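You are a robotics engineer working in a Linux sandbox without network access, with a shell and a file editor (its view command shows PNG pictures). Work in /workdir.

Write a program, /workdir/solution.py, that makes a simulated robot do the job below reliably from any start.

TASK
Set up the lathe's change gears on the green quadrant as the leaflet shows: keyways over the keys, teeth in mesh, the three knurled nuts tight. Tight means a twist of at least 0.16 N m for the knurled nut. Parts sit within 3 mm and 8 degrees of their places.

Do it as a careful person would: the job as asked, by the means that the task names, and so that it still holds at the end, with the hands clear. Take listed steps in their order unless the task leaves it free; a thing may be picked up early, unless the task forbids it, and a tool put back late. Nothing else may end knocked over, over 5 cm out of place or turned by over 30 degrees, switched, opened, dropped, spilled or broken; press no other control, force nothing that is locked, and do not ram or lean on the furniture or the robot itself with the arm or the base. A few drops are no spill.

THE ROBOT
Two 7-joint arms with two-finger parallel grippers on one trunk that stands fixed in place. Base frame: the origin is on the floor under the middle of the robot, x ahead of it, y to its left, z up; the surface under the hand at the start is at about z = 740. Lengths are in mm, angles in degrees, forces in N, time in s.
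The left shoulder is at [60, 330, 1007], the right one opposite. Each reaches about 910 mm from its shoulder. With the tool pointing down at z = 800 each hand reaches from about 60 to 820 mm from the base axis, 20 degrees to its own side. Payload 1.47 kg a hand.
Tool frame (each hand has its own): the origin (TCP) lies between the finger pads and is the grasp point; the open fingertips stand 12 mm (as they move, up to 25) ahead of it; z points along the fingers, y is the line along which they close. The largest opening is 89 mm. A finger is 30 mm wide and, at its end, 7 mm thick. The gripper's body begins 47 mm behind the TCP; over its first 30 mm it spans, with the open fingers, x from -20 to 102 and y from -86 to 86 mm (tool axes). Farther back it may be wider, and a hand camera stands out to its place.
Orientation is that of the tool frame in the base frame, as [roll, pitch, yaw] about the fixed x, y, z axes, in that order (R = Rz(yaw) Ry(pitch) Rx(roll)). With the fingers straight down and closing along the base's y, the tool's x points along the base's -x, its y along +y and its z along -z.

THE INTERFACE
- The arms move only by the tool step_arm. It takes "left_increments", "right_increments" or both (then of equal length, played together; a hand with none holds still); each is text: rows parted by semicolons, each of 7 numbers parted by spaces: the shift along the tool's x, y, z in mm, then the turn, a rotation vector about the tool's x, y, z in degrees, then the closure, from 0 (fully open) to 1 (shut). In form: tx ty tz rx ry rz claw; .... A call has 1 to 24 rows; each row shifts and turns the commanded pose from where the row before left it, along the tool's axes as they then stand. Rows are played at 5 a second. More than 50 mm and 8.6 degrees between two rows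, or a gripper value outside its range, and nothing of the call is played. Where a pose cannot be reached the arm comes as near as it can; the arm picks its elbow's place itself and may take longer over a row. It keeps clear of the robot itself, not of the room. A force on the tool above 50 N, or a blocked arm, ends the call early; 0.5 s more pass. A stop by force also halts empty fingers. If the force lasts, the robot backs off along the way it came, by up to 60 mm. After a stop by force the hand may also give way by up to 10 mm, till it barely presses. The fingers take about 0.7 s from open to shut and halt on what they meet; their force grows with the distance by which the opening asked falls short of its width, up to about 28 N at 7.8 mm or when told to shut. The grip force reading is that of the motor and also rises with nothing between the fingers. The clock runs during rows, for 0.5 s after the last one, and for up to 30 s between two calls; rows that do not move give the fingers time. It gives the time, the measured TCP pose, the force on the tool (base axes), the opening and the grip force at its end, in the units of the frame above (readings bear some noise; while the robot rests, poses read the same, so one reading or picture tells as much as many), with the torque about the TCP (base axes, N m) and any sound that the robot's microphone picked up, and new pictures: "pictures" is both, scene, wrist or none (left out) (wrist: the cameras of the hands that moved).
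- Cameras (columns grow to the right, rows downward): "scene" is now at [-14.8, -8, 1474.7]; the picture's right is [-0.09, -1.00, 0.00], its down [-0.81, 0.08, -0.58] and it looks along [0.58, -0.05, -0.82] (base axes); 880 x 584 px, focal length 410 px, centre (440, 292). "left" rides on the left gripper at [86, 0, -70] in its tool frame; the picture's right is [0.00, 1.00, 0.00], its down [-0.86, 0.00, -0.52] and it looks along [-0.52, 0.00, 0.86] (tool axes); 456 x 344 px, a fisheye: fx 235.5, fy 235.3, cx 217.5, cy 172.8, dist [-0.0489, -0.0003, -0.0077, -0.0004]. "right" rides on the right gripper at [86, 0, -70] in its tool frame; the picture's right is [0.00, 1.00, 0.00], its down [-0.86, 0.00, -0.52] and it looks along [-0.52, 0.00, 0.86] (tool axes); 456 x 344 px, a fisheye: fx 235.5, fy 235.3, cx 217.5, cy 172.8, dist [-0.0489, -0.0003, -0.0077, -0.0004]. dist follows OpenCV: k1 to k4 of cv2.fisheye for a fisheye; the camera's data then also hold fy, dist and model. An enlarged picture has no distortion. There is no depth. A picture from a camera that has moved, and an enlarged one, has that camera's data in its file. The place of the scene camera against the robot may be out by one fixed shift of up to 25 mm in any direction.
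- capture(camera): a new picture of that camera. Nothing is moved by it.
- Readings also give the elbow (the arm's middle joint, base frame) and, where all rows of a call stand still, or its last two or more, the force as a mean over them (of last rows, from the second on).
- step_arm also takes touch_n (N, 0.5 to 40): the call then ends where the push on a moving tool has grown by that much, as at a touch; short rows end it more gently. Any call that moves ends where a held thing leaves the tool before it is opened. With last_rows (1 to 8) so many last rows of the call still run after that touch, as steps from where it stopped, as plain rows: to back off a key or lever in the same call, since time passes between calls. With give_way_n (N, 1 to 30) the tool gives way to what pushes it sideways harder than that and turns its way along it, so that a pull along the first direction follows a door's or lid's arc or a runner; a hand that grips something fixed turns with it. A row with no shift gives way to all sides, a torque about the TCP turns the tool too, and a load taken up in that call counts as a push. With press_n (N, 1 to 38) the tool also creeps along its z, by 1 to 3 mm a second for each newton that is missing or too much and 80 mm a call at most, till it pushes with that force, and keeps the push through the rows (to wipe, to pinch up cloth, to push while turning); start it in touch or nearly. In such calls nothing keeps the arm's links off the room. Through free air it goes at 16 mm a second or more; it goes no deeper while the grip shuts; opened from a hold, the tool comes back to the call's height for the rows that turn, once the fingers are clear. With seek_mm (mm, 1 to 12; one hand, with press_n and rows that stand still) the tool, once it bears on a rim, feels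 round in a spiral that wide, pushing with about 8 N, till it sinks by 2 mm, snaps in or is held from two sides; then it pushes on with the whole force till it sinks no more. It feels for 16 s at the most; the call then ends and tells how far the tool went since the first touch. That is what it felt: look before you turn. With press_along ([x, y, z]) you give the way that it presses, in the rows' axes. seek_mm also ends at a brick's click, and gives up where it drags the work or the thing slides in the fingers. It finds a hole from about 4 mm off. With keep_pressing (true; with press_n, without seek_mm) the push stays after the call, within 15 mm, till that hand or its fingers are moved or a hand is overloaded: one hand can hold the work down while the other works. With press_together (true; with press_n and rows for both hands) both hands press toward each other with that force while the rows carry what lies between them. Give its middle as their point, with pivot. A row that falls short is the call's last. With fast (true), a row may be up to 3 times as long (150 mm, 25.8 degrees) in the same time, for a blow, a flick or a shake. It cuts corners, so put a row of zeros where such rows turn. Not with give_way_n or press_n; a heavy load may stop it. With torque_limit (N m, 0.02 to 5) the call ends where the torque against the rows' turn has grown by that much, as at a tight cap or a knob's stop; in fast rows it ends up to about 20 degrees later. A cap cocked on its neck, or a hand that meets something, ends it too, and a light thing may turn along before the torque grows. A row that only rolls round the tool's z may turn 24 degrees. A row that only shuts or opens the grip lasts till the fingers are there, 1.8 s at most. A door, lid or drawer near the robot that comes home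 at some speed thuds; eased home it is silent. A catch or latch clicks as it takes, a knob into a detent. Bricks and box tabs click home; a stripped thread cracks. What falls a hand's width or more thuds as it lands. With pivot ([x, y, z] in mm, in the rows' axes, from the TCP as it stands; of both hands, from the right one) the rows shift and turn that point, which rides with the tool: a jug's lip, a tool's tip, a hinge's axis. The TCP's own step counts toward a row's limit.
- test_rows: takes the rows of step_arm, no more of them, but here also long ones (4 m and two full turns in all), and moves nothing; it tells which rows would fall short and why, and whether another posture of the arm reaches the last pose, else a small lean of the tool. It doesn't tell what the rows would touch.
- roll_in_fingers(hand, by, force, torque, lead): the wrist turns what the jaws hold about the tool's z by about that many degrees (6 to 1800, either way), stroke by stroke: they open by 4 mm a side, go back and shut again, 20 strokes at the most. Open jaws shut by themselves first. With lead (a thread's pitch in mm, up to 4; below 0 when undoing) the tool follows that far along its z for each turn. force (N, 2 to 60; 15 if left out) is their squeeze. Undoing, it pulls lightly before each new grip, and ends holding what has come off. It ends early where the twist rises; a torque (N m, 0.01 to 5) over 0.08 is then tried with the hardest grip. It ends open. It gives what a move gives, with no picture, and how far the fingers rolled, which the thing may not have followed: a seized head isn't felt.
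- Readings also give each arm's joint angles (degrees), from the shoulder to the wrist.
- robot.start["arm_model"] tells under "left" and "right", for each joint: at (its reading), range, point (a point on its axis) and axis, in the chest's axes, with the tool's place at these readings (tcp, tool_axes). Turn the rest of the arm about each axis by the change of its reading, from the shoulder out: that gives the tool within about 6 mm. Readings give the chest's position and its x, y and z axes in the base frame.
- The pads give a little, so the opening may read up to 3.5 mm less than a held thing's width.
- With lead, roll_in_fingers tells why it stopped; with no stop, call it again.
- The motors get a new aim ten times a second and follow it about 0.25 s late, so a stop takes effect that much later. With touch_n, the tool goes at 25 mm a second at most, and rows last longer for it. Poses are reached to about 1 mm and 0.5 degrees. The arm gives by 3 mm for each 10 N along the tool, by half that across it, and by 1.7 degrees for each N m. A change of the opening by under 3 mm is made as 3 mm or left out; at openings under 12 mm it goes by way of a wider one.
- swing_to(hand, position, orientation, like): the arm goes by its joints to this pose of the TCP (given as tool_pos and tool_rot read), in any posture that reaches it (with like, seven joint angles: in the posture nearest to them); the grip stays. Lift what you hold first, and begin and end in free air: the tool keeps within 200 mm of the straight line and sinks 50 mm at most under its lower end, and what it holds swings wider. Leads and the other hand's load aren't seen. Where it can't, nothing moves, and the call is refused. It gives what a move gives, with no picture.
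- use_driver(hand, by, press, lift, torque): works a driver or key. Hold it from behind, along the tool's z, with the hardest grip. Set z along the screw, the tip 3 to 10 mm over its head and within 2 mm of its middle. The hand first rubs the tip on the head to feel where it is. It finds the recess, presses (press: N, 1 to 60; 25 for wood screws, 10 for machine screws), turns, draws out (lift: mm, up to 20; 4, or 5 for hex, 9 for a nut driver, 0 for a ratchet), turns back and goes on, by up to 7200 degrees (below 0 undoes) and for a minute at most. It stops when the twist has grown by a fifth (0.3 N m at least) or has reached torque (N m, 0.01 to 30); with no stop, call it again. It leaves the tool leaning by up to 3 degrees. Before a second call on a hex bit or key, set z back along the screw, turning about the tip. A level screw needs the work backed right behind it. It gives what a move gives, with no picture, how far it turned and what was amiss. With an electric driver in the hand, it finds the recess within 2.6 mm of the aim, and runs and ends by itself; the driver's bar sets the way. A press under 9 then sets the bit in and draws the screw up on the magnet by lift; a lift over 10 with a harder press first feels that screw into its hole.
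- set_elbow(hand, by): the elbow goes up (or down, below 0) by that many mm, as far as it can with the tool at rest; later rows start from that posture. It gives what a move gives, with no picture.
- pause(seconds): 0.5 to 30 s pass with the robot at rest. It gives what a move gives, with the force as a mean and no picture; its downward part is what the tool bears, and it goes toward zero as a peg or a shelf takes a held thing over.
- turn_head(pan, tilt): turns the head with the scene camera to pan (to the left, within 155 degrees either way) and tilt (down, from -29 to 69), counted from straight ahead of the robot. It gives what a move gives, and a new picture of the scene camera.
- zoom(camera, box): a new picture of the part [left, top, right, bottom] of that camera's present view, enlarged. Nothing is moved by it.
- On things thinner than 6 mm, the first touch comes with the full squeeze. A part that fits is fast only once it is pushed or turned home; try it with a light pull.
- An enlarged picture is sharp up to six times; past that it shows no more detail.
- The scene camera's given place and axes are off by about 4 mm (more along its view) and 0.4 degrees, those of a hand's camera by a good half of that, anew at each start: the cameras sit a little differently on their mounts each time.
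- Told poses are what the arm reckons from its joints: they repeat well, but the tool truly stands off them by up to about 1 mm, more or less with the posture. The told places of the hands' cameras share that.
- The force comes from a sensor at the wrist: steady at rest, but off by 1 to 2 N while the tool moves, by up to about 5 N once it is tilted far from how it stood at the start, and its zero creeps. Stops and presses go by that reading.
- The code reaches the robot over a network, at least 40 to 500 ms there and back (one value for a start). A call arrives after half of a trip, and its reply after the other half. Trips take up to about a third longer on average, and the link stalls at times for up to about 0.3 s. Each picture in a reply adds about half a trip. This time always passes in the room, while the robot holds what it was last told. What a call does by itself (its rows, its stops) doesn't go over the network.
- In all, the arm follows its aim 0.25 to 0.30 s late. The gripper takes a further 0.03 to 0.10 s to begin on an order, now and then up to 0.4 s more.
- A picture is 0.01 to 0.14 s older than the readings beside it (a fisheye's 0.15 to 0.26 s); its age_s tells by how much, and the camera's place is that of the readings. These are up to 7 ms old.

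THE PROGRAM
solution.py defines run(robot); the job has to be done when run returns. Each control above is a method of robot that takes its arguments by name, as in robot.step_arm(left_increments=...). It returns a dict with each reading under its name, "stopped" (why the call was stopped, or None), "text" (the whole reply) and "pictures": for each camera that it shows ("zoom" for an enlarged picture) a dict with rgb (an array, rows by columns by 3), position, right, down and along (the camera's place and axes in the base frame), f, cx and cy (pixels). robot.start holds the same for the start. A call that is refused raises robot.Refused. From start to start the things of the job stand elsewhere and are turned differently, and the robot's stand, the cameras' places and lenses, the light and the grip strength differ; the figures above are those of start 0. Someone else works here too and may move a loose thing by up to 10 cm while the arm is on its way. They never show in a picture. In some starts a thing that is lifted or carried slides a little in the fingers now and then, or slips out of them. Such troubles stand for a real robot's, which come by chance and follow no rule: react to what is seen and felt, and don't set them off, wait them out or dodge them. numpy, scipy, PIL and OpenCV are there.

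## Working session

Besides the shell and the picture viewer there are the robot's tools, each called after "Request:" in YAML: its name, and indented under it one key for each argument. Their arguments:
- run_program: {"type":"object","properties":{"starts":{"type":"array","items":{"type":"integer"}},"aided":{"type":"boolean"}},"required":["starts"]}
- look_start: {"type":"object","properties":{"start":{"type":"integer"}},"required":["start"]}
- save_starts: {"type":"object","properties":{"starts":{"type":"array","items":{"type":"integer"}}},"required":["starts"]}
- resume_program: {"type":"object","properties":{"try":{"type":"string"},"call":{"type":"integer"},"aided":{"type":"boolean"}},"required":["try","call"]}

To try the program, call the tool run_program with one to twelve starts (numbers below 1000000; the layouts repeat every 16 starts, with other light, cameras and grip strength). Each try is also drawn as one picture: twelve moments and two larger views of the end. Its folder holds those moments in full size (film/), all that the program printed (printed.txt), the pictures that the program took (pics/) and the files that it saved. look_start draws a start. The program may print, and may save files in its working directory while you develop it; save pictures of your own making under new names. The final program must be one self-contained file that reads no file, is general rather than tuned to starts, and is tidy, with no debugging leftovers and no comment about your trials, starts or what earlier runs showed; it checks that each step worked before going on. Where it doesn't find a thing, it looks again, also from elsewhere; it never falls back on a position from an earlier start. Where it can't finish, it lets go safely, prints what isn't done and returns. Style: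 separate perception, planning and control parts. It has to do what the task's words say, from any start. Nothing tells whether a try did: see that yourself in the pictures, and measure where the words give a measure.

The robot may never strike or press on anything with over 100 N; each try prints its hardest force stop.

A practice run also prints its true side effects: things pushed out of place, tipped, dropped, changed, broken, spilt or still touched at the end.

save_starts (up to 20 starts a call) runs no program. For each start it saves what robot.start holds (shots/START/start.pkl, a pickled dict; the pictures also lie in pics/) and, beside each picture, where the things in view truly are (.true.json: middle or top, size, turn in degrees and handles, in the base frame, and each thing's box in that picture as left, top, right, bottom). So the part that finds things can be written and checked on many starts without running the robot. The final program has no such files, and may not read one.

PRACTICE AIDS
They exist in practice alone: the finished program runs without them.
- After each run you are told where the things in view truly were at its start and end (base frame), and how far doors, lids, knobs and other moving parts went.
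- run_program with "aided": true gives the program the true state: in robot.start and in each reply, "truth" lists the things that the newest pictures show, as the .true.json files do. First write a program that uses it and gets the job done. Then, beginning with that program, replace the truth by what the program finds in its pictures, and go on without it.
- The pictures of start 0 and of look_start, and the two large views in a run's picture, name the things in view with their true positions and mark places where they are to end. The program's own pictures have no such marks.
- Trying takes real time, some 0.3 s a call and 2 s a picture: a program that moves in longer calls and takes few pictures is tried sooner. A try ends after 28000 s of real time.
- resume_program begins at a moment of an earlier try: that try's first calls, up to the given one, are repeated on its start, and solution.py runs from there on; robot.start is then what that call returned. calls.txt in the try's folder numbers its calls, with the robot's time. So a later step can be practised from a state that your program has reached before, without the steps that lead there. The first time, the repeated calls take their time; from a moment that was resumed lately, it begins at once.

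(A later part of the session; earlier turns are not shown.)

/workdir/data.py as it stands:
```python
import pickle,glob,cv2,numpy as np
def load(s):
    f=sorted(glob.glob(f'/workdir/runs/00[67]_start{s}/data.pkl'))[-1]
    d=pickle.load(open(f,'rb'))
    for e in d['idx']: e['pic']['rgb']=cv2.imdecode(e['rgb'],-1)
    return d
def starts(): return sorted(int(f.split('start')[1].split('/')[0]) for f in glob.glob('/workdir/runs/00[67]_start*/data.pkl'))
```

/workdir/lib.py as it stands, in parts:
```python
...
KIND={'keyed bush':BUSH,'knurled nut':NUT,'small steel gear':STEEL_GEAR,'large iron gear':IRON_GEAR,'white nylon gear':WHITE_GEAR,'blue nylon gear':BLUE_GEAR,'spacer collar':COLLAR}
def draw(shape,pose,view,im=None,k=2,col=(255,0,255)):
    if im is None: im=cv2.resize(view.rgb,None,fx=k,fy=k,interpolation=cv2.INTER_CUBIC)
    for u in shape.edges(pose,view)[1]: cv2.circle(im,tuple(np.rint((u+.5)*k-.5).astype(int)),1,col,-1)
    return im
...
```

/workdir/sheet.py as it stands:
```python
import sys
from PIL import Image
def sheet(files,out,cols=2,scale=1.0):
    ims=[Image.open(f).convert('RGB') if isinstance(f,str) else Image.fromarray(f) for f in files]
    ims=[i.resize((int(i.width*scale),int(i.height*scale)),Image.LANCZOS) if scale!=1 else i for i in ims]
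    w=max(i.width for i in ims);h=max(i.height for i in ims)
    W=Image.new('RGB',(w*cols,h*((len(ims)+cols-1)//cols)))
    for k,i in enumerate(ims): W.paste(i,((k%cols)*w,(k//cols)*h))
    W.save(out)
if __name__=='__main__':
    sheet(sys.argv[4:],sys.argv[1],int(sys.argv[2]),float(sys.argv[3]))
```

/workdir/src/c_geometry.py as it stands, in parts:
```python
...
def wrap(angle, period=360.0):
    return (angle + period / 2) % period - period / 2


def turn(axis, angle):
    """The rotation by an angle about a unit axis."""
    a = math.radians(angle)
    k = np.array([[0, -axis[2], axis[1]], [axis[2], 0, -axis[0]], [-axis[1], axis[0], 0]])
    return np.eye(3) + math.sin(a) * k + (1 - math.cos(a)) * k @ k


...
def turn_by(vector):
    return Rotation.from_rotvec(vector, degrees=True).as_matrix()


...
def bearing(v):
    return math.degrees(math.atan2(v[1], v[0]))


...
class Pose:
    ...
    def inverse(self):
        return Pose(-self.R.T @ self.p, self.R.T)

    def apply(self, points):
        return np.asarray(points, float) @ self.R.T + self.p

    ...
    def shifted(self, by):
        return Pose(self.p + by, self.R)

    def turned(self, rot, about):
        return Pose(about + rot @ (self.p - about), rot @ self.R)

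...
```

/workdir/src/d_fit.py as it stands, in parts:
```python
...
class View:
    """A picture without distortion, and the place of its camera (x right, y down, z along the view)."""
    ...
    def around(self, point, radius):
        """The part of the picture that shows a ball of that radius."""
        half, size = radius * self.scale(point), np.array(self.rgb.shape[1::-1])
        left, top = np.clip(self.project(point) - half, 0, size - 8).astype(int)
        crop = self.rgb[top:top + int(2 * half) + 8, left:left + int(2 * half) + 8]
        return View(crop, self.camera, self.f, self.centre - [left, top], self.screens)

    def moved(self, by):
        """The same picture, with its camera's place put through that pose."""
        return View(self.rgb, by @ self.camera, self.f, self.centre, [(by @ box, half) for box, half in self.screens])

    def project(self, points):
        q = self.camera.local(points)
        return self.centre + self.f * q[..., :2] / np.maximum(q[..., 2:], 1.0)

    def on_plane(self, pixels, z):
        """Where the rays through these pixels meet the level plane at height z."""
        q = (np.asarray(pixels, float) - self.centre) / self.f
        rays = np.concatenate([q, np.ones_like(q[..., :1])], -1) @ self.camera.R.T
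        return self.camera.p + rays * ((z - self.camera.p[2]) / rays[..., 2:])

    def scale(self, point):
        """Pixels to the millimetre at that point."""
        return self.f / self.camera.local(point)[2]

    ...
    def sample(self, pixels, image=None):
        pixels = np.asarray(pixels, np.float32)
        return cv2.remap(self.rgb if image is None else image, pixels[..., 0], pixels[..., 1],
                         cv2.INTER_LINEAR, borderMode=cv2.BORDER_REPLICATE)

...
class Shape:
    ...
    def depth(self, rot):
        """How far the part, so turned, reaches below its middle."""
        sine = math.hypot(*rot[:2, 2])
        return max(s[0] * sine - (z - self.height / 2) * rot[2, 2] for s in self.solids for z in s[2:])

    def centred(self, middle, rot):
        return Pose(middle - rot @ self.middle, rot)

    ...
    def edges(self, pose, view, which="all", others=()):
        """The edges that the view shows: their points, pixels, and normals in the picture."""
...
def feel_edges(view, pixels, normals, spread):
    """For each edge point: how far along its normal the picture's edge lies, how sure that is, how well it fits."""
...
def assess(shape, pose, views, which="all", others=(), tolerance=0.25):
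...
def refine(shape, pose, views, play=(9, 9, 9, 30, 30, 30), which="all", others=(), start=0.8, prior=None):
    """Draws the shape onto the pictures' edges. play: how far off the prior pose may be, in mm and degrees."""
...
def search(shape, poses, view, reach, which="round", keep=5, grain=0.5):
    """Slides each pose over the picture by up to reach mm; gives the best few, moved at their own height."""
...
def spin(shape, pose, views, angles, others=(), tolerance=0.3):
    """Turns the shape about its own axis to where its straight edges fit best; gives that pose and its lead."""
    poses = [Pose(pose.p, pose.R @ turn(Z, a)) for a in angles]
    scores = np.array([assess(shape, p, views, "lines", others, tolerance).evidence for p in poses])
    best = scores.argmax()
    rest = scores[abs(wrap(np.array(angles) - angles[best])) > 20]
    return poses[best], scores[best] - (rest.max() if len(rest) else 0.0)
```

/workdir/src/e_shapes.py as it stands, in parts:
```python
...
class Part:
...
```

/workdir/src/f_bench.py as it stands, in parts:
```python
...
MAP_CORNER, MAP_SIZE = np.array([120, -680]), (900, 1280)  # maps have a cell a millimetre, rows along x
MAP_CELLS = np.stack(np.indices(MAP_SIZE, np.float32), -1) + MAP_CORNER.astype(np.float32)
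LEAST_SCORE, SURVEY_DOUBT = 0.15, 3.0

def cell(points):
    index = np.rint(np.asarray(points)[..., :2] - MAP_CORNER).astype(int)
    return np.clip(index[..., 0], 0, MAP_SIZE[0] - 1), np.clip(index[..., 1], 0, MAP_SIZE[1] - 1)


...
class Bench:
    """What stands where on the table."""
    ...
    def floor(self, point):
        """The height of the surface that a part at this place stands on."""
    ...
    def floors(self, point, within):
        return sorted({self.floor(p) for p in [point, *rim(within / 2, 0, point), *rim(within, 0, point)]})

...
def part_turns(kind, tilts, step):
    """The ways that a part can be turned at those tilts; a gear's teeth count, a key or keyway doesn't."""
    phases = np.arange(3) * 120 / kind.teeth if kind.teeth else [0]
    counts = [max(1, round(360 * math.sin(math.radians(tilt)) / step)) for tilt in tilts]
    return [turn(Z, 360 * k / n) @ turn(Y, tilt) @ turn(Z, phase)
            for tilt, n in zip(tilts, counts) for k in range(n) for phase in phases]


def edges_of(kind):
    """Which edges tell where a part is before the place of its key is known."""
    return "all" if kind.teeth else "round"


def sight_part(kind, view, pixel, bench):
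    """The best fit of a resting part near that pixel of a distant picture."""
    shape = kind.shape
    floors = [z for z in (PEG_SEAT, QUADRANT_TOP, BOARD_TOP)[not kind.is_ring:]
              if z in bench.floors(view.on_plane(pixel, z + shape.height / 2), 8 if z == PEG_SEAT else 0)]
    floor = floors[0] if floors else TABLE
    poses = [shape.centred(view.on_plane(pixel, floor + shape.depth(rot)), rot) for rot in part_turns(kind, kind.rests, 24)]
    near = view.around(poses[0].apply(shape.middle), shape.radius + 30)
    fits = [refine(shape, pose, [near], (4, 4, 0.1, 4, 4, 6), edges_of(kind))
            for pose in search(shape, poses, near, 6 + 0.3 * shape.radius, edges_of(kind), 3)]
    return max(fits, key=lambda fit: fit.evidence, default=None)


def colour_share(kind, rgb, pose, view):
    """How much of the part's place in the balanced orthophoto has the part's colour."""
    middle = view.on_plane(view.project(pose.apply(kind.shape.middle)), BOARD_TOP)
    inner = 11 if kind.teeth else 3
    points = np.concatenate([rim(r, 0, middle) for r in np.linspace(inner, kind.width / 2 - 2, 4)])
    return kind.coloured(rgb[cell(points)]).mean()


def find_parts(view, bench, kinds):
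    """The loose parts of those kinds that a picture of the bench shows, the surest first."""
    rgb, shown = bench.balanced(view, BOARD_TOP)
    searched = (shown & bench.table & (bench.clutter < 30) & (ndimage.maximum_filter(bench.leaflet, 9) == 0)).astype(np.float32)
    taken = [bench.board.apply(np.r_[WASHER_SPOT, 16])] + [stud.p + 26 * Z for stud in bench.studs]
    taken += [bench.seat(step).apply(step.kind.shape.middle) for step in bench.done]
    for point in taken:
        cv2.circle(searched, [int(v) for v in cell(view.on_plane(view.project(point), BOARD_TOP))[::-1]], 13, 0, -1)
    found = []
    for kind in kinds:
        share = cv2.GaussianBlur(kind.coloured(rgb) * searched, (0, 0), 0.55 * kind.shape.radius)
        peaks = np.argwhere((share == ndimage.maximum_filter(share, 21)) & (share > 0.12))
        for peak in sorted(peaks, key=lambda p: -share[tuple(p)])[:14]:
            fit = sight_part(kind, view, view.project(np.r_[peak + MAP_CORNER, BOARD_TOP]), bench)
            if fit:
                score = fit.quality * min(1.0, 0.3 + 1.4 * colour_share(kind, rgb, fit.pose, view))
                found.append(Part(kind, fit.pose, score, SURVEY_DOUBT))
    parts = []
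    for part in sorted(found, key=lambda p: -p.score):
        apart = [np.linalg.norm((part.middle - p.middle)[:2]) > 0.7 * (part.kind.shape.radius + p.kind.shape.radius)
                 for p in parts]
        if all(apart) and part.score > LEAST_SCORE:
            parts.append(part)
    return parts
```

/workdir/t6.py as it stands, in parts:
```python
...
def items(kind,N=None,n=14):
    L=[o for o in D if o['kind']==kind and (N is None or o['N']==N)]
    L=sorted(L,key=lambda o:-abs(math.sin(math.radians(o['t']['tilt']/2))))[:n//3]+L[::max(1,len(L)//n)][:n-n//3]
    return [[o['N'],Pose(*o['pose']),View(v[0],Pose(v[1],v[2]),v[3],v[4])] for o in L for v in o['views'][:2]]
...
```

View /workdir/my/a.png

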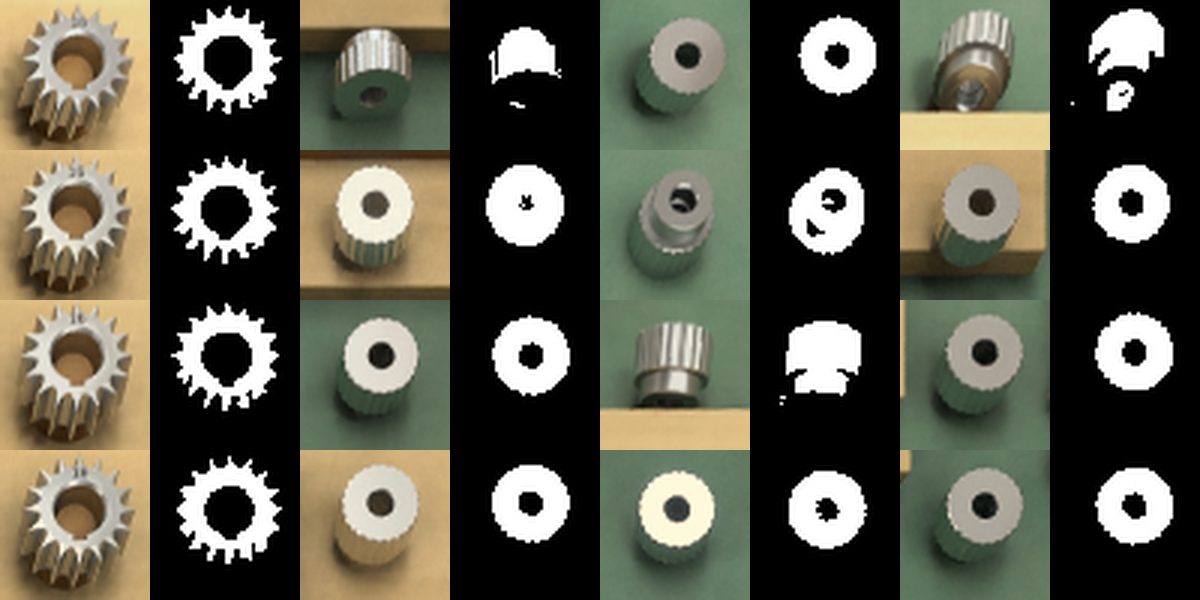

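```bash
cd /workdir; python3 - <<'E'
f='src/f_bench.py'
s=open(f).read()
a=s.index('def sight_part'); b=s.index('def colour_share')
s=s[:a]+'''def resting_poses(kind, view, pixel, floors, turns):
    shape = kind.shape
    return [shape.centred(view.on_plane(pixel, z + shape.depth(rot)), rot) for z in floors for rot in turns]


def sight_part(kind, view, pixel, bench):
    """The best fit of a resting part near that pixel of a distant picture."""
    shape, turns, fits = kind.shape, part_turns(kind, kind.rests, 24), []
    near = view.around(view.on_plane(pixel, BOARD_TOP), shape.radius + 30)
    for z in (PEG_SEAT, QUADRANT_TOP, BOARD_TOP, TABLE)[not kind.is_ring:]:
        if z in bench.floors(view.on_plane(pixel, z + shape.height / 2), 10):
            poses = resting_poses(kind, view, pixel, [z], turns)
            for pose in search(shape, poses, near, 8 + 0.3 * shape.radius, edges_of(kind), 3):
                fit = refine(shape, pose, [near], (4, 4, 0.1, 4, 4, 6), edges_of(kind))
                fits.append((bench.floor(fit.pose.apply(shape.middle)) == z, fit))
    return max(fits, key=lambda f: f[1].evidence * (1.0 if f[0] else 0.5), default=(False, None))[1]


'''+s[b:]
a=s.index('    searched = (shown'); b=s.index('    taken = [')
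s=s[:a]+'''    behind = cell(view.on_plane(view.project(np.dstack([MAP_CELLS, np.full(MAP_SIZE, BOARD_TOP)])), TABLE))
    free = bench.table & (bench.clutter < 30) & (ndimage.maximum_filter(bench.leaflet, 9) == 0)
    searched = (shown & free[behind]).astype(np.float32)
'''+s[b:]
s=s.replace('''            if fit:
                score''','''            if fit and bench.leaflet[cell(fit.pose.p)] < 15:
                score''').replace('[:14]','[:20]').replace('LEAST_SCORE, SURVEY_DOUBT = 0.15','LEAST_SCORE, SURVEY_DOUBT = 0.2')
open(f,'w').write(s)
E
cat > src/g_close.py <<'E'


# ======================================================================================================
# Perception: close views with a hand's camera
# ======================================================================================================

LEAST_QUALITY = 0.33


def fit_in_stereo(kind, views, poses, reach, others=(), keep=3):
    """Seeks the poses in each view, slides them along its ray to match the others, and gives the best fit."""
    shape, which, fits = kind.shape, edges_of(kind), []
    for view in views:
        for pose in search(shape, poses(view), view, reach, which, keep):
            pose = refine(shape, pose, [view], (4, 4, 4, 10, 10, 6), which, others).pose
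            ray = pose.apply(shape.middle) - view.camera.p
            rest = [other for other in views if other is not view]
            pose = max((pose.shifted(ray * rise / ray[2]) for rise in np.arange(-14, 14.1, 1.0)),
                       key=lambda p: assess(shape, p, rest, which, others, 0.45).evidence)
            fits.append(refine(shape, pose, views, which=which, others=others))
    return max(fits, key=lambda fit: fit.evidence, default=None)


def with_key(kind, pose, views, others=()):
    """The pose, turned about its axis to where the key or keyway is."""
    if kind is NUT:
        return pose
    angles = np.arange(0, 360, 360 / (kind.teeth or 90))
    pose, _ = spin(kind.shape, pose, views, angles, others)
    return refine(kind.shape, pose, views, (1, 1, 1, 2, 2, 4), others=others, start=0.4).pose


def shows_colour(kind, pose, views):
    """Tells brass and red plastic from steel, in any light."""
    shape = kind.shape
    points = pose.apply(np.concatenate([rim(kind.width / 2 - 1.5, z) for z in (shape.height / 2, shape.height)]))
    red, _, blue = np.median(np.concatenate([v.sample(v.project(points)[None])[0] for v in views]), 0) + 1.0
    return kind not in (BUSH, COLLAR) or red > 1.7 * blue


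def inspect(kind, views, place, floors, reach=22, others=()):
    """The part of that kind which two close views show near the place, or None."""
    best = None
    for tilts in ((0,), sorted({*kind.rests, 18, 36})):
        turns = part_turns(kind, tilts, 15)
        fit = fit_in_stereo(kind, views, lambda v: resting_poses(kind, v, v.project(place), floors, turns), reach,
                            others, 2 + len(tilts))
        best = fit if fit and (not best or fit.evidence > best.evidence) else best
        if best and best.quality > 0.45 and best.pose.tilt < 6:
            break
    if not best or best.quality < LEAST_QUALITY or not shows_colour(kind, best.pose, views):
        return None
    pose = best.pose
    if kind.is_ring and pose.tilt > 90:
        pose = pose.turned(turn(pose.R[:, 0], 180), pose.apply(kind.shape.middle))
    return Part(kind, with_key(kind, pose, views, others), best.quality)


def fit_held(held, view):
    """Where the part sits in the fingers now; part and view are in the tool's frame."""
    shape, middle, fits = held.kind.shape, held.middle, []
    starts = [held.pose.turned(turn(Y, angle), middle).shifted(slid * Z) for angle in (0, -7, 7) for slid in (0, 2.5, 5)]
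    for rank, pose in enumerate(starts + search(shape, starts[::3], view, 9, keep=2)):
        fit = refine(shape, pose, [view], (0.7, 0.4, 1.2, 0.4, 3, 3))
        fits.append((fit.evidence * (0.93 if rank else 1.0), fit))
    return max(fits, key=lambda f: f[0])[1]


def fit_stack(shape, pose, views, others, reach=5):
    """Where a stud with what is on it stands, and how its key is turned."""
    fits = [refine(shape, p, views, (3, 3, 0.02, 0.02, 0.02, 3), others=others, start=0.6)
            for p in [pose] + search(shape, [pose], views[0], reach, grain=0.35)]
    return max(fits, key=lambda fit: fit.evidence)


def fit_landmark(gear_part, view, reach):
    """A gear on its peg, as one view of a camera with unknown errors has it."""
    kind, pose = gear_part.kind, gear_part.pose
    poses = [Pose(pose.p + rise * Z, pose.R @ rot) for rot in part_turns(kind, (0,), 15) for rise in (-4, 0, 4)]
    fits = [refine(kind.shape, p, [view], (6, 6, 6, 1, 1, 4)) for p in search(kind.shape, poses, view, reach, "all", 3)]
    return max(fits, key=lambda fit: fit.evidence, default=Fit(pose, 0.0, 0.0))


def fit_camera(kind, sightings):
    """How a hand's camera sits off its told place, and where the gear is; sightings: views and fitted poses."""
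    first, marks = sightings[0][1], rim(kind.teeth, kind.shape.height)
    pitch = 360 / kind.teeth
    seen = [view.project((pose @ Pose(np.zeros(3), turn(Z, pitch * round((first.heading - pose.heading) / pitch))))
                         .apply(marks)) for view, pose in sightings]

    def unpack(x):
        return Pose(x[:3], turn_by(x[3:6])), Pose(np.r_[first.p[:2] + x[6:8], PEG_SEAT], turn(Z, first.heading + x[8]))

    def misses(x):
        error, landmark = unpack(x)
        views = [View(v.rgb, v.camera @ error, v.f, v.centre) for v, _ in sightings]
        off = [(v.project(landmark.apply(marks)) - pixels) / v.scale(landmark.p) for v, pixels in zip(views, seen)]
        return np.r_[np.ravel(off) / 0.5, x[:3] / 3, x[3:6] / 0.25]

    return unpack(optimize.least_squares(misses, np.zeros(9), loss="soft_l1").x)


def board_through(spots, places, heading):
    """The board's pose that puts these spots of it at those places; one place leaves the heading as it is."""
    spots, places = np.array(spots), np.array(places)
    if np.linalg.norm(spots[-1] - spots[0]) > 150:
        heading = bearing(places[-1] - places[0]) - bearing(spots[-1] - spots[0])
    rot = turn(Z, heading)
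    return Pose(np.r_[(places.mean(0) - rot @ spots.mean(0))[:2], BOARD_TOP], rot)
E
python3 t9.py | cut -c1-250
cat > t13.py <<'E'
exec(open('lib.py').read())
from data import *
rng=np.random.default_rng(0)
for s in starts():
    d=load(s); q=np.array([t for t in d['truth'] if t['name']=='gear quadrant'][0]['centre']); B=Bench(Pose(np.array([q[0]+25,q[1],754]),turn(Z,180)))
    E=[e for e in d['idx'] if e['tag']=='part']; out=[]; t0=time.time()
    for a,b in zip(E,E[1:]):
        if a['thing'] is not b['thing']: continue
        t=a['thing']; k=KIND[t['name']]; c=np.array(t['centre']); g=c+np.r_[rng.uniform(-12,12,2),0]
        p=inspect(k,[View.of(a['pic']),View.of(b['pic'])],g,B.floors(g,22))
        if not p: out.append('NONE %s t%d'%(k.name,t['tilt'])); continue
        out.append('%s q%.0f e%.0f t%.0f/%d%s'%(k.name[:2],100*p.score,np.linalg.norm(p.middle-c),p.pose.tilt,t['tilt'],'' if k is NUT or t['tilt']>5 else ' h%.0f'%wrap(p.pose.heading-t['yaw']+90)))
    print(s,'%.0fs'%(time.time()-t0),' | '.join(out))
E
python3 t13.py
```

```text
18 t 1.1 3.6 kn73 e1|kn69 e1|ke66 e0|kn63 e1|co62 e1|co61 e1|ke56 e1|ke56 e1|1646 e1|2040 e1|2739 e1|2439 e11 
    FALSE ['kn 0.32 [-268.  216.]'] MISSED []
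19 t 0.8 2.8 kn66 e1|kn65 e1|ke65 e1|co61 e1|ke60 e0|co60 e1|ke59 e1|kn54 e1|1645 e1|2041 e1|2739 e1|2439 e1 
    FALSE ['ke 0.23 [67. 27.]', 'ke 0.22 [ 38. 483.]'] MISSED []
23 t 0.8 3.0 ke72 e0|kn70 e1|ke66 e0|kn63 e5 TILT52/19|kn62 e1|co60 e1|co60 e1|ke59 e1|2047 e1|1647 e1|2441 e1|2740 e1 
    FALSE ['kn 0.39 [-286.  211.]', 'ke 0.30 [ 89. 321.]'] MISSED []
24 t 0.8 3.1 kn73 e21|kn63 e1|co62 e1|kn61 e1|ke61 e0|co61 e1|ke56 e21|1644 e11|2042 e1|2738 e1|ke38 e1|2437 e11 
    FALSE [] MISSED []
25 t 0.8 3.0 kn62 e1|kn57 e1|ke56 e1|co55 e1|co55 e1|ke54 e1|kn50 e1|1644 e11|2043 e1|ke40 e1|2739 e1|2438 e11 
    FALSE ['ke 0.20 [103. 380.]'] MISSED []
26 t 0.9 3.1 kn68 e1|kn67 e1|ke64 e0|ke63 e0|ke62 e0|co59 e1|co59 e1|kn58 e1|1647 e1|2046 e1|2741 e1|2440 e1 
    FALSE ['kn 0.38 [-271.  227.]', 'ke 0.22 [ 89. 321.]'] MISSED []
28 t 0.8 3.5 kn66 e1|ke61 e0|kn60 e1|ke59 e0|kn58 e1|co57 e1|co56 e1|ke51 e0|1643 e11|2041 e11|2738 e1|2437 e11 
    FALSE ['kn 0.37 [-263.  220.]', '16 0.21 [-153.  101.]', 'ke 0.20 [112. 345.]'] MISSED []
29 t 0.9 3.4 ke67 e1|kn66 e1|kn63 e1|ke61 e0|co59 e1|co56 e1|1646 e11|2045 e11|kn42 e1|2439 e11|2739 e11|ke34 e1 
    FALSE ['ke 0.24 [ 88. 321.]', 'ke 0.23 [-34. 496.]'] MISSED []
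30 t 0.9 3.9 ke59 e1|kn58 e0|ke57 e1|ke57 e21|kn55 e1|co55 e1|co54 e1|1644 e11|kn42 e1|2041 e1|2739 e1|2438 e11 
    FALSE [] MISSED []
31 t 0.8 3.9 kn68 e1|kn63 e1|ke62 e1|ke61 e1|ke60 e0|co56 e1|kn55 e1|co55 e1|1646 e11|2044 e1|2740 e1|2439 e11 
    FALSE ['ke 0.30 [ 89. 321.]'] MISSED []
18 9s ke q62 e3 t98/99 | 27 q54 e3 t1/0 h-0 | 20 q61 e4 t0/0 h-0 | kn q47 e4 t2/0 | ke q73 e3 t1/0 h2 | ke q75 e3 t0/0 h-1 | 16 q58 e3 t0/0 h-1 | 24 q39 e4 t0/0 h-0 | kn q40 e3 t1/0 | NONE knurled nut t0
19 7s ke q70 e2 t1/0 h84 | ke q73 e3 t0/0 h0 | 27 q63 e3 t0/0 h-0 | 20 q64 e2 t0/0 h-0 | ke q76 e4 t1/0 h1 | 16 q63 e4 t0/0 h-0 | 24 q38 e4 t1/0 h-0 | kn q55 e3 t90/90 | NONE knurled nut t0 | kn q51 e4 t1/0
23 7s ke q69 e4 t1/0 h54 | ke q59 e4 t97/98 | 27 q58 e4 t0/0 h-0 | 20 q61 e4 t0/0 h-0 | kn q50 e4 t1/0 | ke q71 e7 t0/0 h1 | 16 q63 e8 t0/0 h-0 | NONE 24-tooth blue gear t0 | kn q44 e6 t17/19 | NONE knurled nut t0
24 3s ke q68 e3 t0/0 h-1 | ke q52 e2 t99/98 | ke q77 e4 t0/0 h50 | kn q52 e2 t1/0 | kn q52 e3 t1/0 | kn q49 e1 t1/0
25 5s ke q71 e2 t1/0 h1 | ke q52 e2 t98/99 | ke q70 e3 t98/99 | kn q49 e4 t1/0 | NONE knurled nut t0 | kn q56 e5 t179/180
26 1s ke q70 e3 t1/0 h0 | ke q71 e3 t0/0 h-0 | ke q74 e2 t0/0 h0 | kn q47 e4 t2/0 | kn q50 e4 t1/0 | kn q48 e4 t1/0
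28 4s ke q68 e5 t0/0 h1 | ke q68 e4 t1/0 h-1 | ke q77 e2 t0/0 h-1 | kn q44 e37 t61/0 | kn q56 e1 t90/90 | kn q52 e1 t1/0
29 8s ke q51 e5 t0/0 h1 | ke q65 e3 t0/0 h-0 | ke q54 e3 t98/99 | 27 q38 e3 t0/0 h-0 | 20 q61 e3 t0/0 h-0 | 16 q61 e1 t0/0 h-0 | 24 q60 e2 t0/0 h0 | kn q55 e2 t0/0 | kn q60 e3 t58/58 | kn q53 e2 t1/0
30 8s NONE keyed bush t0 | ke q44 e6 t3/0 h-133 | ke q67 e5 t0/0 h-1 | kn q48 e5 t89/90 | kn q38 e3 t3/0 | kn q49 e5 t90/90
31 8s ke q74 e3 t0/0 h-0 | ke q66 e4 t98/99 | 27 q61 e4 t0/0 h-0 | 20 q63 e4 t0/0 h-0 | ke q72 e4 t0/0 h-1 | 16 q67 e4 t0/0 h-0 | 24 q36 e5 t0/0 h-0 | kn q50 e4 t2/0 | kn q50 e5 t179/180 | NONE knurled nut t0
```

```bash
cd /workdir; python3 - <<'E'
f='src/f_bench.py'
s=open(f).read()
s=s.replace('''                fits.append((bench.floor(fit.pose.apply(shape.middle)) == z, fit))
    return max(fits, key=lambda f: f[1].evidence * (1.0 if f[0] else 0.5), default=(False, None))[1]
''','''                likely = 0.5 if bench.floor(fit.pose.apply(shape.middle)) != z else 1.3 if z == PEG_SEAT else 1.0
                fits.append((likely * fit.evidence, fit))
    return max(fits, key=lambda f: f[0], default=(0, None))[1]
''').replace('''    searched = (shown & free[behind])''','''    free &= ndimage.maximum_filter(bench.leaflet, 161) < 220
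    searched = (shown & free[behind])''')
open(f,'w').write(s)
E
cat > t14.py <<'E'
exec(open('lib.py').read())
from data import *
from sheet import sheet
rng=np.random.default_rng(0); ims=[]; LEAST_QUALITY=0
for s,ns in ((18,[9]),(19,[0,8]),(23,[0,7,9]),(24,[2]),(25,[4]),(28,[3]),(30,[0,1]),(31,[9])):
    d=load(s); q=np.array([t for t in d['truth'] if t['name']=='gear quadrant'][0]['centre']); B=Bench(Pose(np.array([q[0]+25,q[1],754]),turn(Z,180)))
    E=[e for e in d['idx'] if e['tag']=='part']; P=[(a,b) for a,b in zip(E,E[1:]) if a['thing'] is b['thing']]
    for n in ns:
        a,b=P[n]; t=a['thing']; k=KIND[t['name']]; c=np.array(t['centre']); V=[View.of(a['pic']),View.of(b['pic'])]
        p=inspect(k,V,c,B.floors(c,22))
        print(s,n,k.name,t['yaw']-90,p and (round(p.score,2),p.middle-c,round(p.pose.tilt)),[round(bearing(v.camera.R[:,0])) for v in V])
        for v in V:
            v=v.around(c,30); im=cv2.resize(v.rgb,None,fx=1,fy=1) if not p else draw(k.shape,p.pose,v,k=2); ims.append(cv2.resize(im,(270,270),interpolation=cv2.INTER_AREA))
sheet(ims,'my/a.png',6,1)
E
python3 t14.py
```

```text
18 9 knurled nut 2.0 (np.float64(0.3), array([-7.69,  1.37,  9.75]), 7) [50, 90]
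19 0 keyed bush -18.0 (np.float64(0.7), array([ 1.09, -1.68, -0.77]), 1) [90, 90]
19 8 knurled nut 5.0 (np.float64(0.27), array([-8.58,  2.43,  8.17]), 7) [50, 90]
23 0 keyed bush 14.0 (np.float64(0.69), array([3.06, 0.91, 1.73]), 1) [90, 90]
23 7 24-tooth blue gear -180.0 (np.float64(0.37), array([ 2.13, -5.01, -4.25]), 0) [50, 90]
23 9 knurled nut -170.0 (np.float64(0.32), array([ 2.98, -4.46, -5.98]), 2) [50, 90]
24 2 keyed bush 14.0 (np.float64(0.77), array([ 1.22, -0.99, -3.14]), 0) [50, 90]
25 4 knurled nut -76.0 (np.float64(0.32), array([-2.77,  0.43,  3.81]), 2) [50, 90]
28 3 knurled nut 71.0 (np.float64(0.36), array([ 0.76, -0.45, -0.32]), 0) [50, 90]
30 0 keyed bush -146.0 None [90, 90]
30 1 keyed bush 59.0 (np.float64(0.43), array([-4.62,  2.85,  2.57]), 2) [90, 130]
31 9 knurled nut -201.0 (np.float64(0.29), array([-3.93, -0.26,  0.55]), 1) [50, 90]
```

View /workdir/my/a.png

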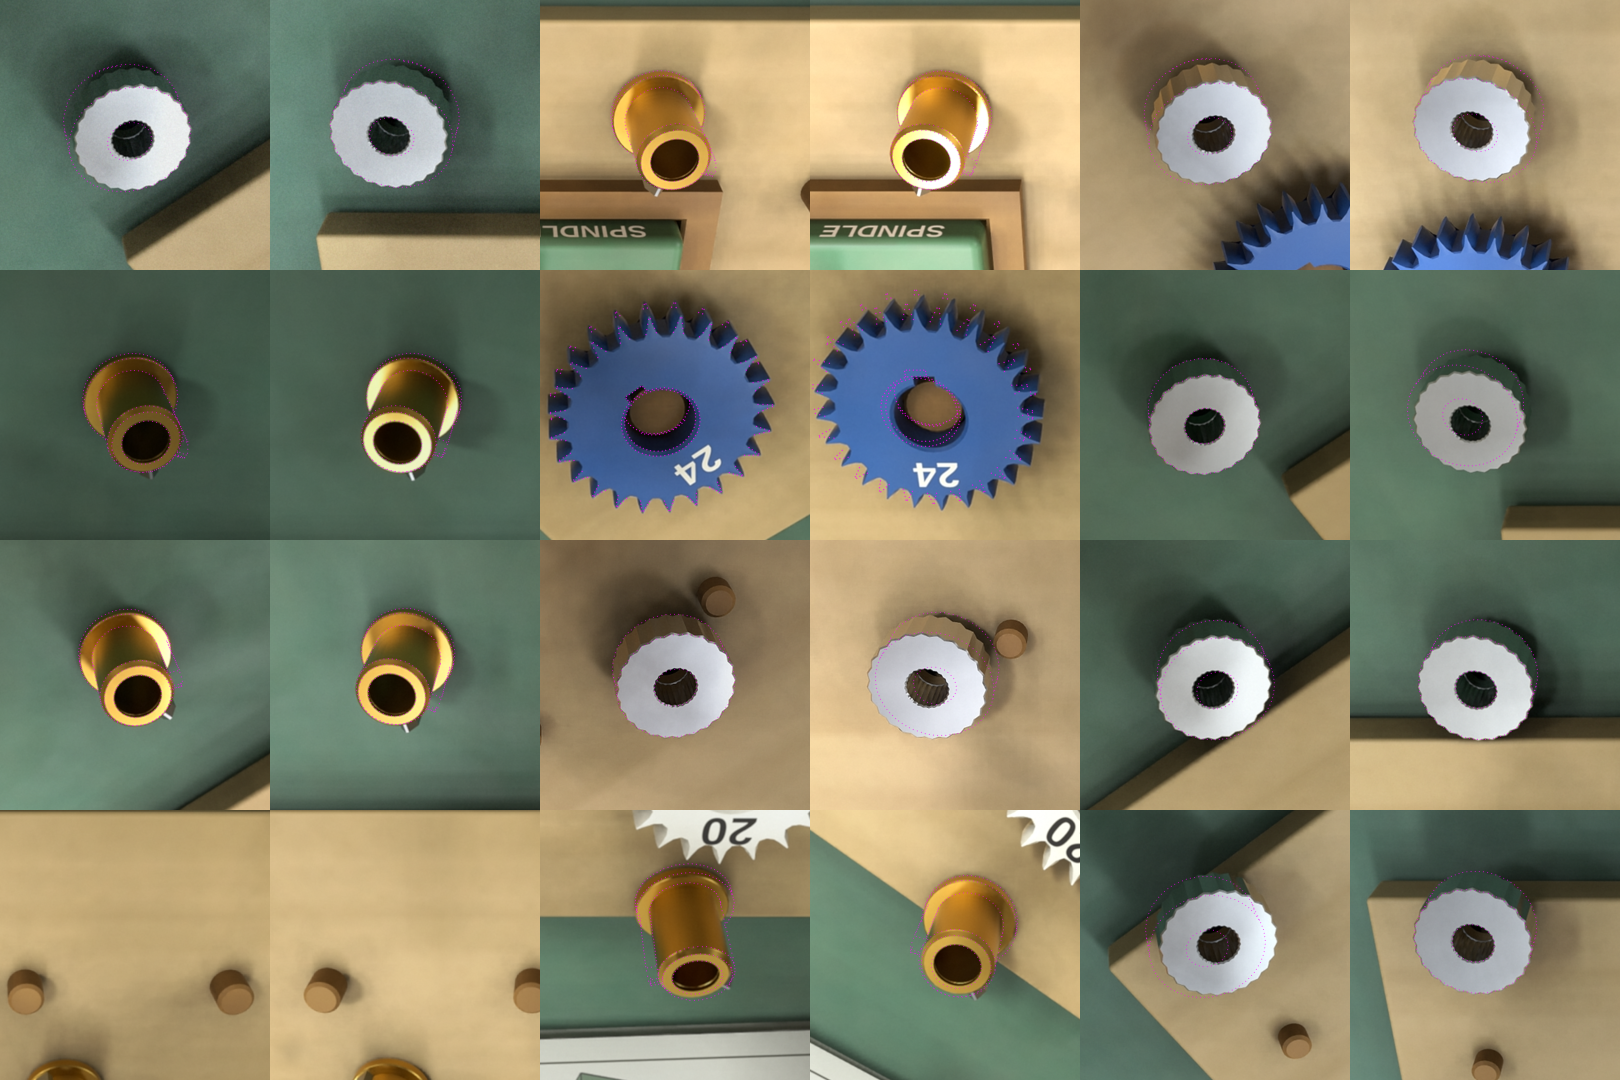

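```bash
cd /workdir; cat > t15.py <<'E'
exec(open('lib.py').read())
from data import *
import os
if not os.path.exists('my/keys.pkl'):
    L=[]; LEAST_QUALITY=0
    for s in starts():
        d=load(s); q=np.array([t for t in d['truth'] if t['name']=='gear quadrant'][0]['centre']); B=Bench(Pose(np.array([q[0]+25,q[1],754]),turn(Z,180)))
        E=[e for e in d['idx'] if e['tag']=='part']
        for a,b in zip(E,E[1:]):
            t=a['thing']
            if t is not b['thing'] or t['name']!='keyed bush' or t['tilt']>5: continue
            c=np.array(t['centre']); V=[View.of(a['pic']),View.of(b['pic'])]; p=inspect(BUSH,V,c,B.floors(c,22))
            if not p: continue
            pose=Pose(p.pose.p,turn(Z,0)); W=[]
            for v in V:
                f=refine(BUSH_SHAPE,search(BUSH_SHAPE,[pose],v,6)[0],[v],(5,5,3,.5,.5,.01),'round'); w=v.moved(pose@f.pose.inverse()); W.append((w.rgb,w.camera.p,w.camera.R,w.f,w.centre))
            L.append((s,pose.p,t['yaw']-90,W))
    pickle.dump(L,open('my/keys.pkl','wb'))
L=pickle.load(open('my/keys.pkl','rb')); A=np.arange(0,360,4.); M=[]
def marks(pose,V,tol):
    P=[];m=[]
    for v in V:
        pts,u,n=BUSH_SHAPE.edges(pose,v,'lines'); P.append(pts[:,2]-pose.p[2]); m.append(feel_edges(v,u,n,max(tol*v.scale(pose.p),.8))[2] if len(u) else np.zeros(0))
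    return np.concatenate(P),np.concatenate(m)
for tol in (.3,.18):
  M=[[marks(Pose(p,turn(Z,a)),[View(w[0],Pose(w[1],w[2]),w[3],w[4]) for w in W],tol) for a in A] for s,p,h,W in L]
  for name,fn in dict(sum=lambda z,m:(m-.3).sum(),z25=lambda z,m:(m-.25).sum()/len(m)**.5,z35=lambda z,m:(m-.35).sum()/len(m)**.5,top=lambda z,m:m[z>19.8].mean(),
        topz=lambda z,m:(m[z>19.8]-.2).sum()/(z>19.8).sum()**.5,mix=lambda z,m:m[z>19.8].mean()+m.mean()).items():
    out=[]
    for (s,p,h,W),mm in zip(L,M):
        sc=np.array([fn(*x) for x in mm]); near=abs(wrap(A-h))<9; far=abs(wrap(A-h))>20; out.append((sc[near].max()-sc[far].max())/sc.std())
    print(tol,name,np.sort(out)[:9].round(1),np.median(out).round(1))
E
python3 t15.py
```

```text
0.3 sum [-0.   0.1  0.3  0.5  0.6  0.6  0.8  1.2  1.2] 2.6
0.3 z25 [0.2 0.2 0.5 0.9 1.1 1.2 1.3 1.6 1.9] 2.9
0.3 z35 [0.5 0.5 0.7 0.9 1.2 1.2 1.4 1.7 1.9] 2.6
0.3 top [3.  3.9 4.4 4.4 4.5 4.7 4.8 4.9 5.3] 5.4
0.3 topz [2.9 4.  4.3 4.4 4.5 4.7 4.7 5.  5.3] 5.4
0.3 mix [1.8 2.6 3.1 3.2 3.4 3.6 3.6 3.6 3.9] 4.4
0.18 sum [-1.5 -0.3 -0.   0.   0.1  0.4  0.5  0.7  0.7] 1.8
0.18 z25 [-1.5 -0.7 -0.4 -0.   0.1  0.8  0.9  1.2  1.2] 2.4
0.18 z35 [-1.7 -0.2 -0.   0.1  0.4  0.6  1.   1.   1.3] 2.2
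0.18 top [2.1 3.3 3.5 4.2 4.8 4.9 4.9 5.  5.2] 5.7
0.18 topz [2.  3.4 3.5 4.1 4.8 4.9 5.1 5.1 5.2] 5.7
0.18 mix [0.5 0.6 1.8 2.5 2.8 3.2 3.4 3.5 3.8] 4.3
```

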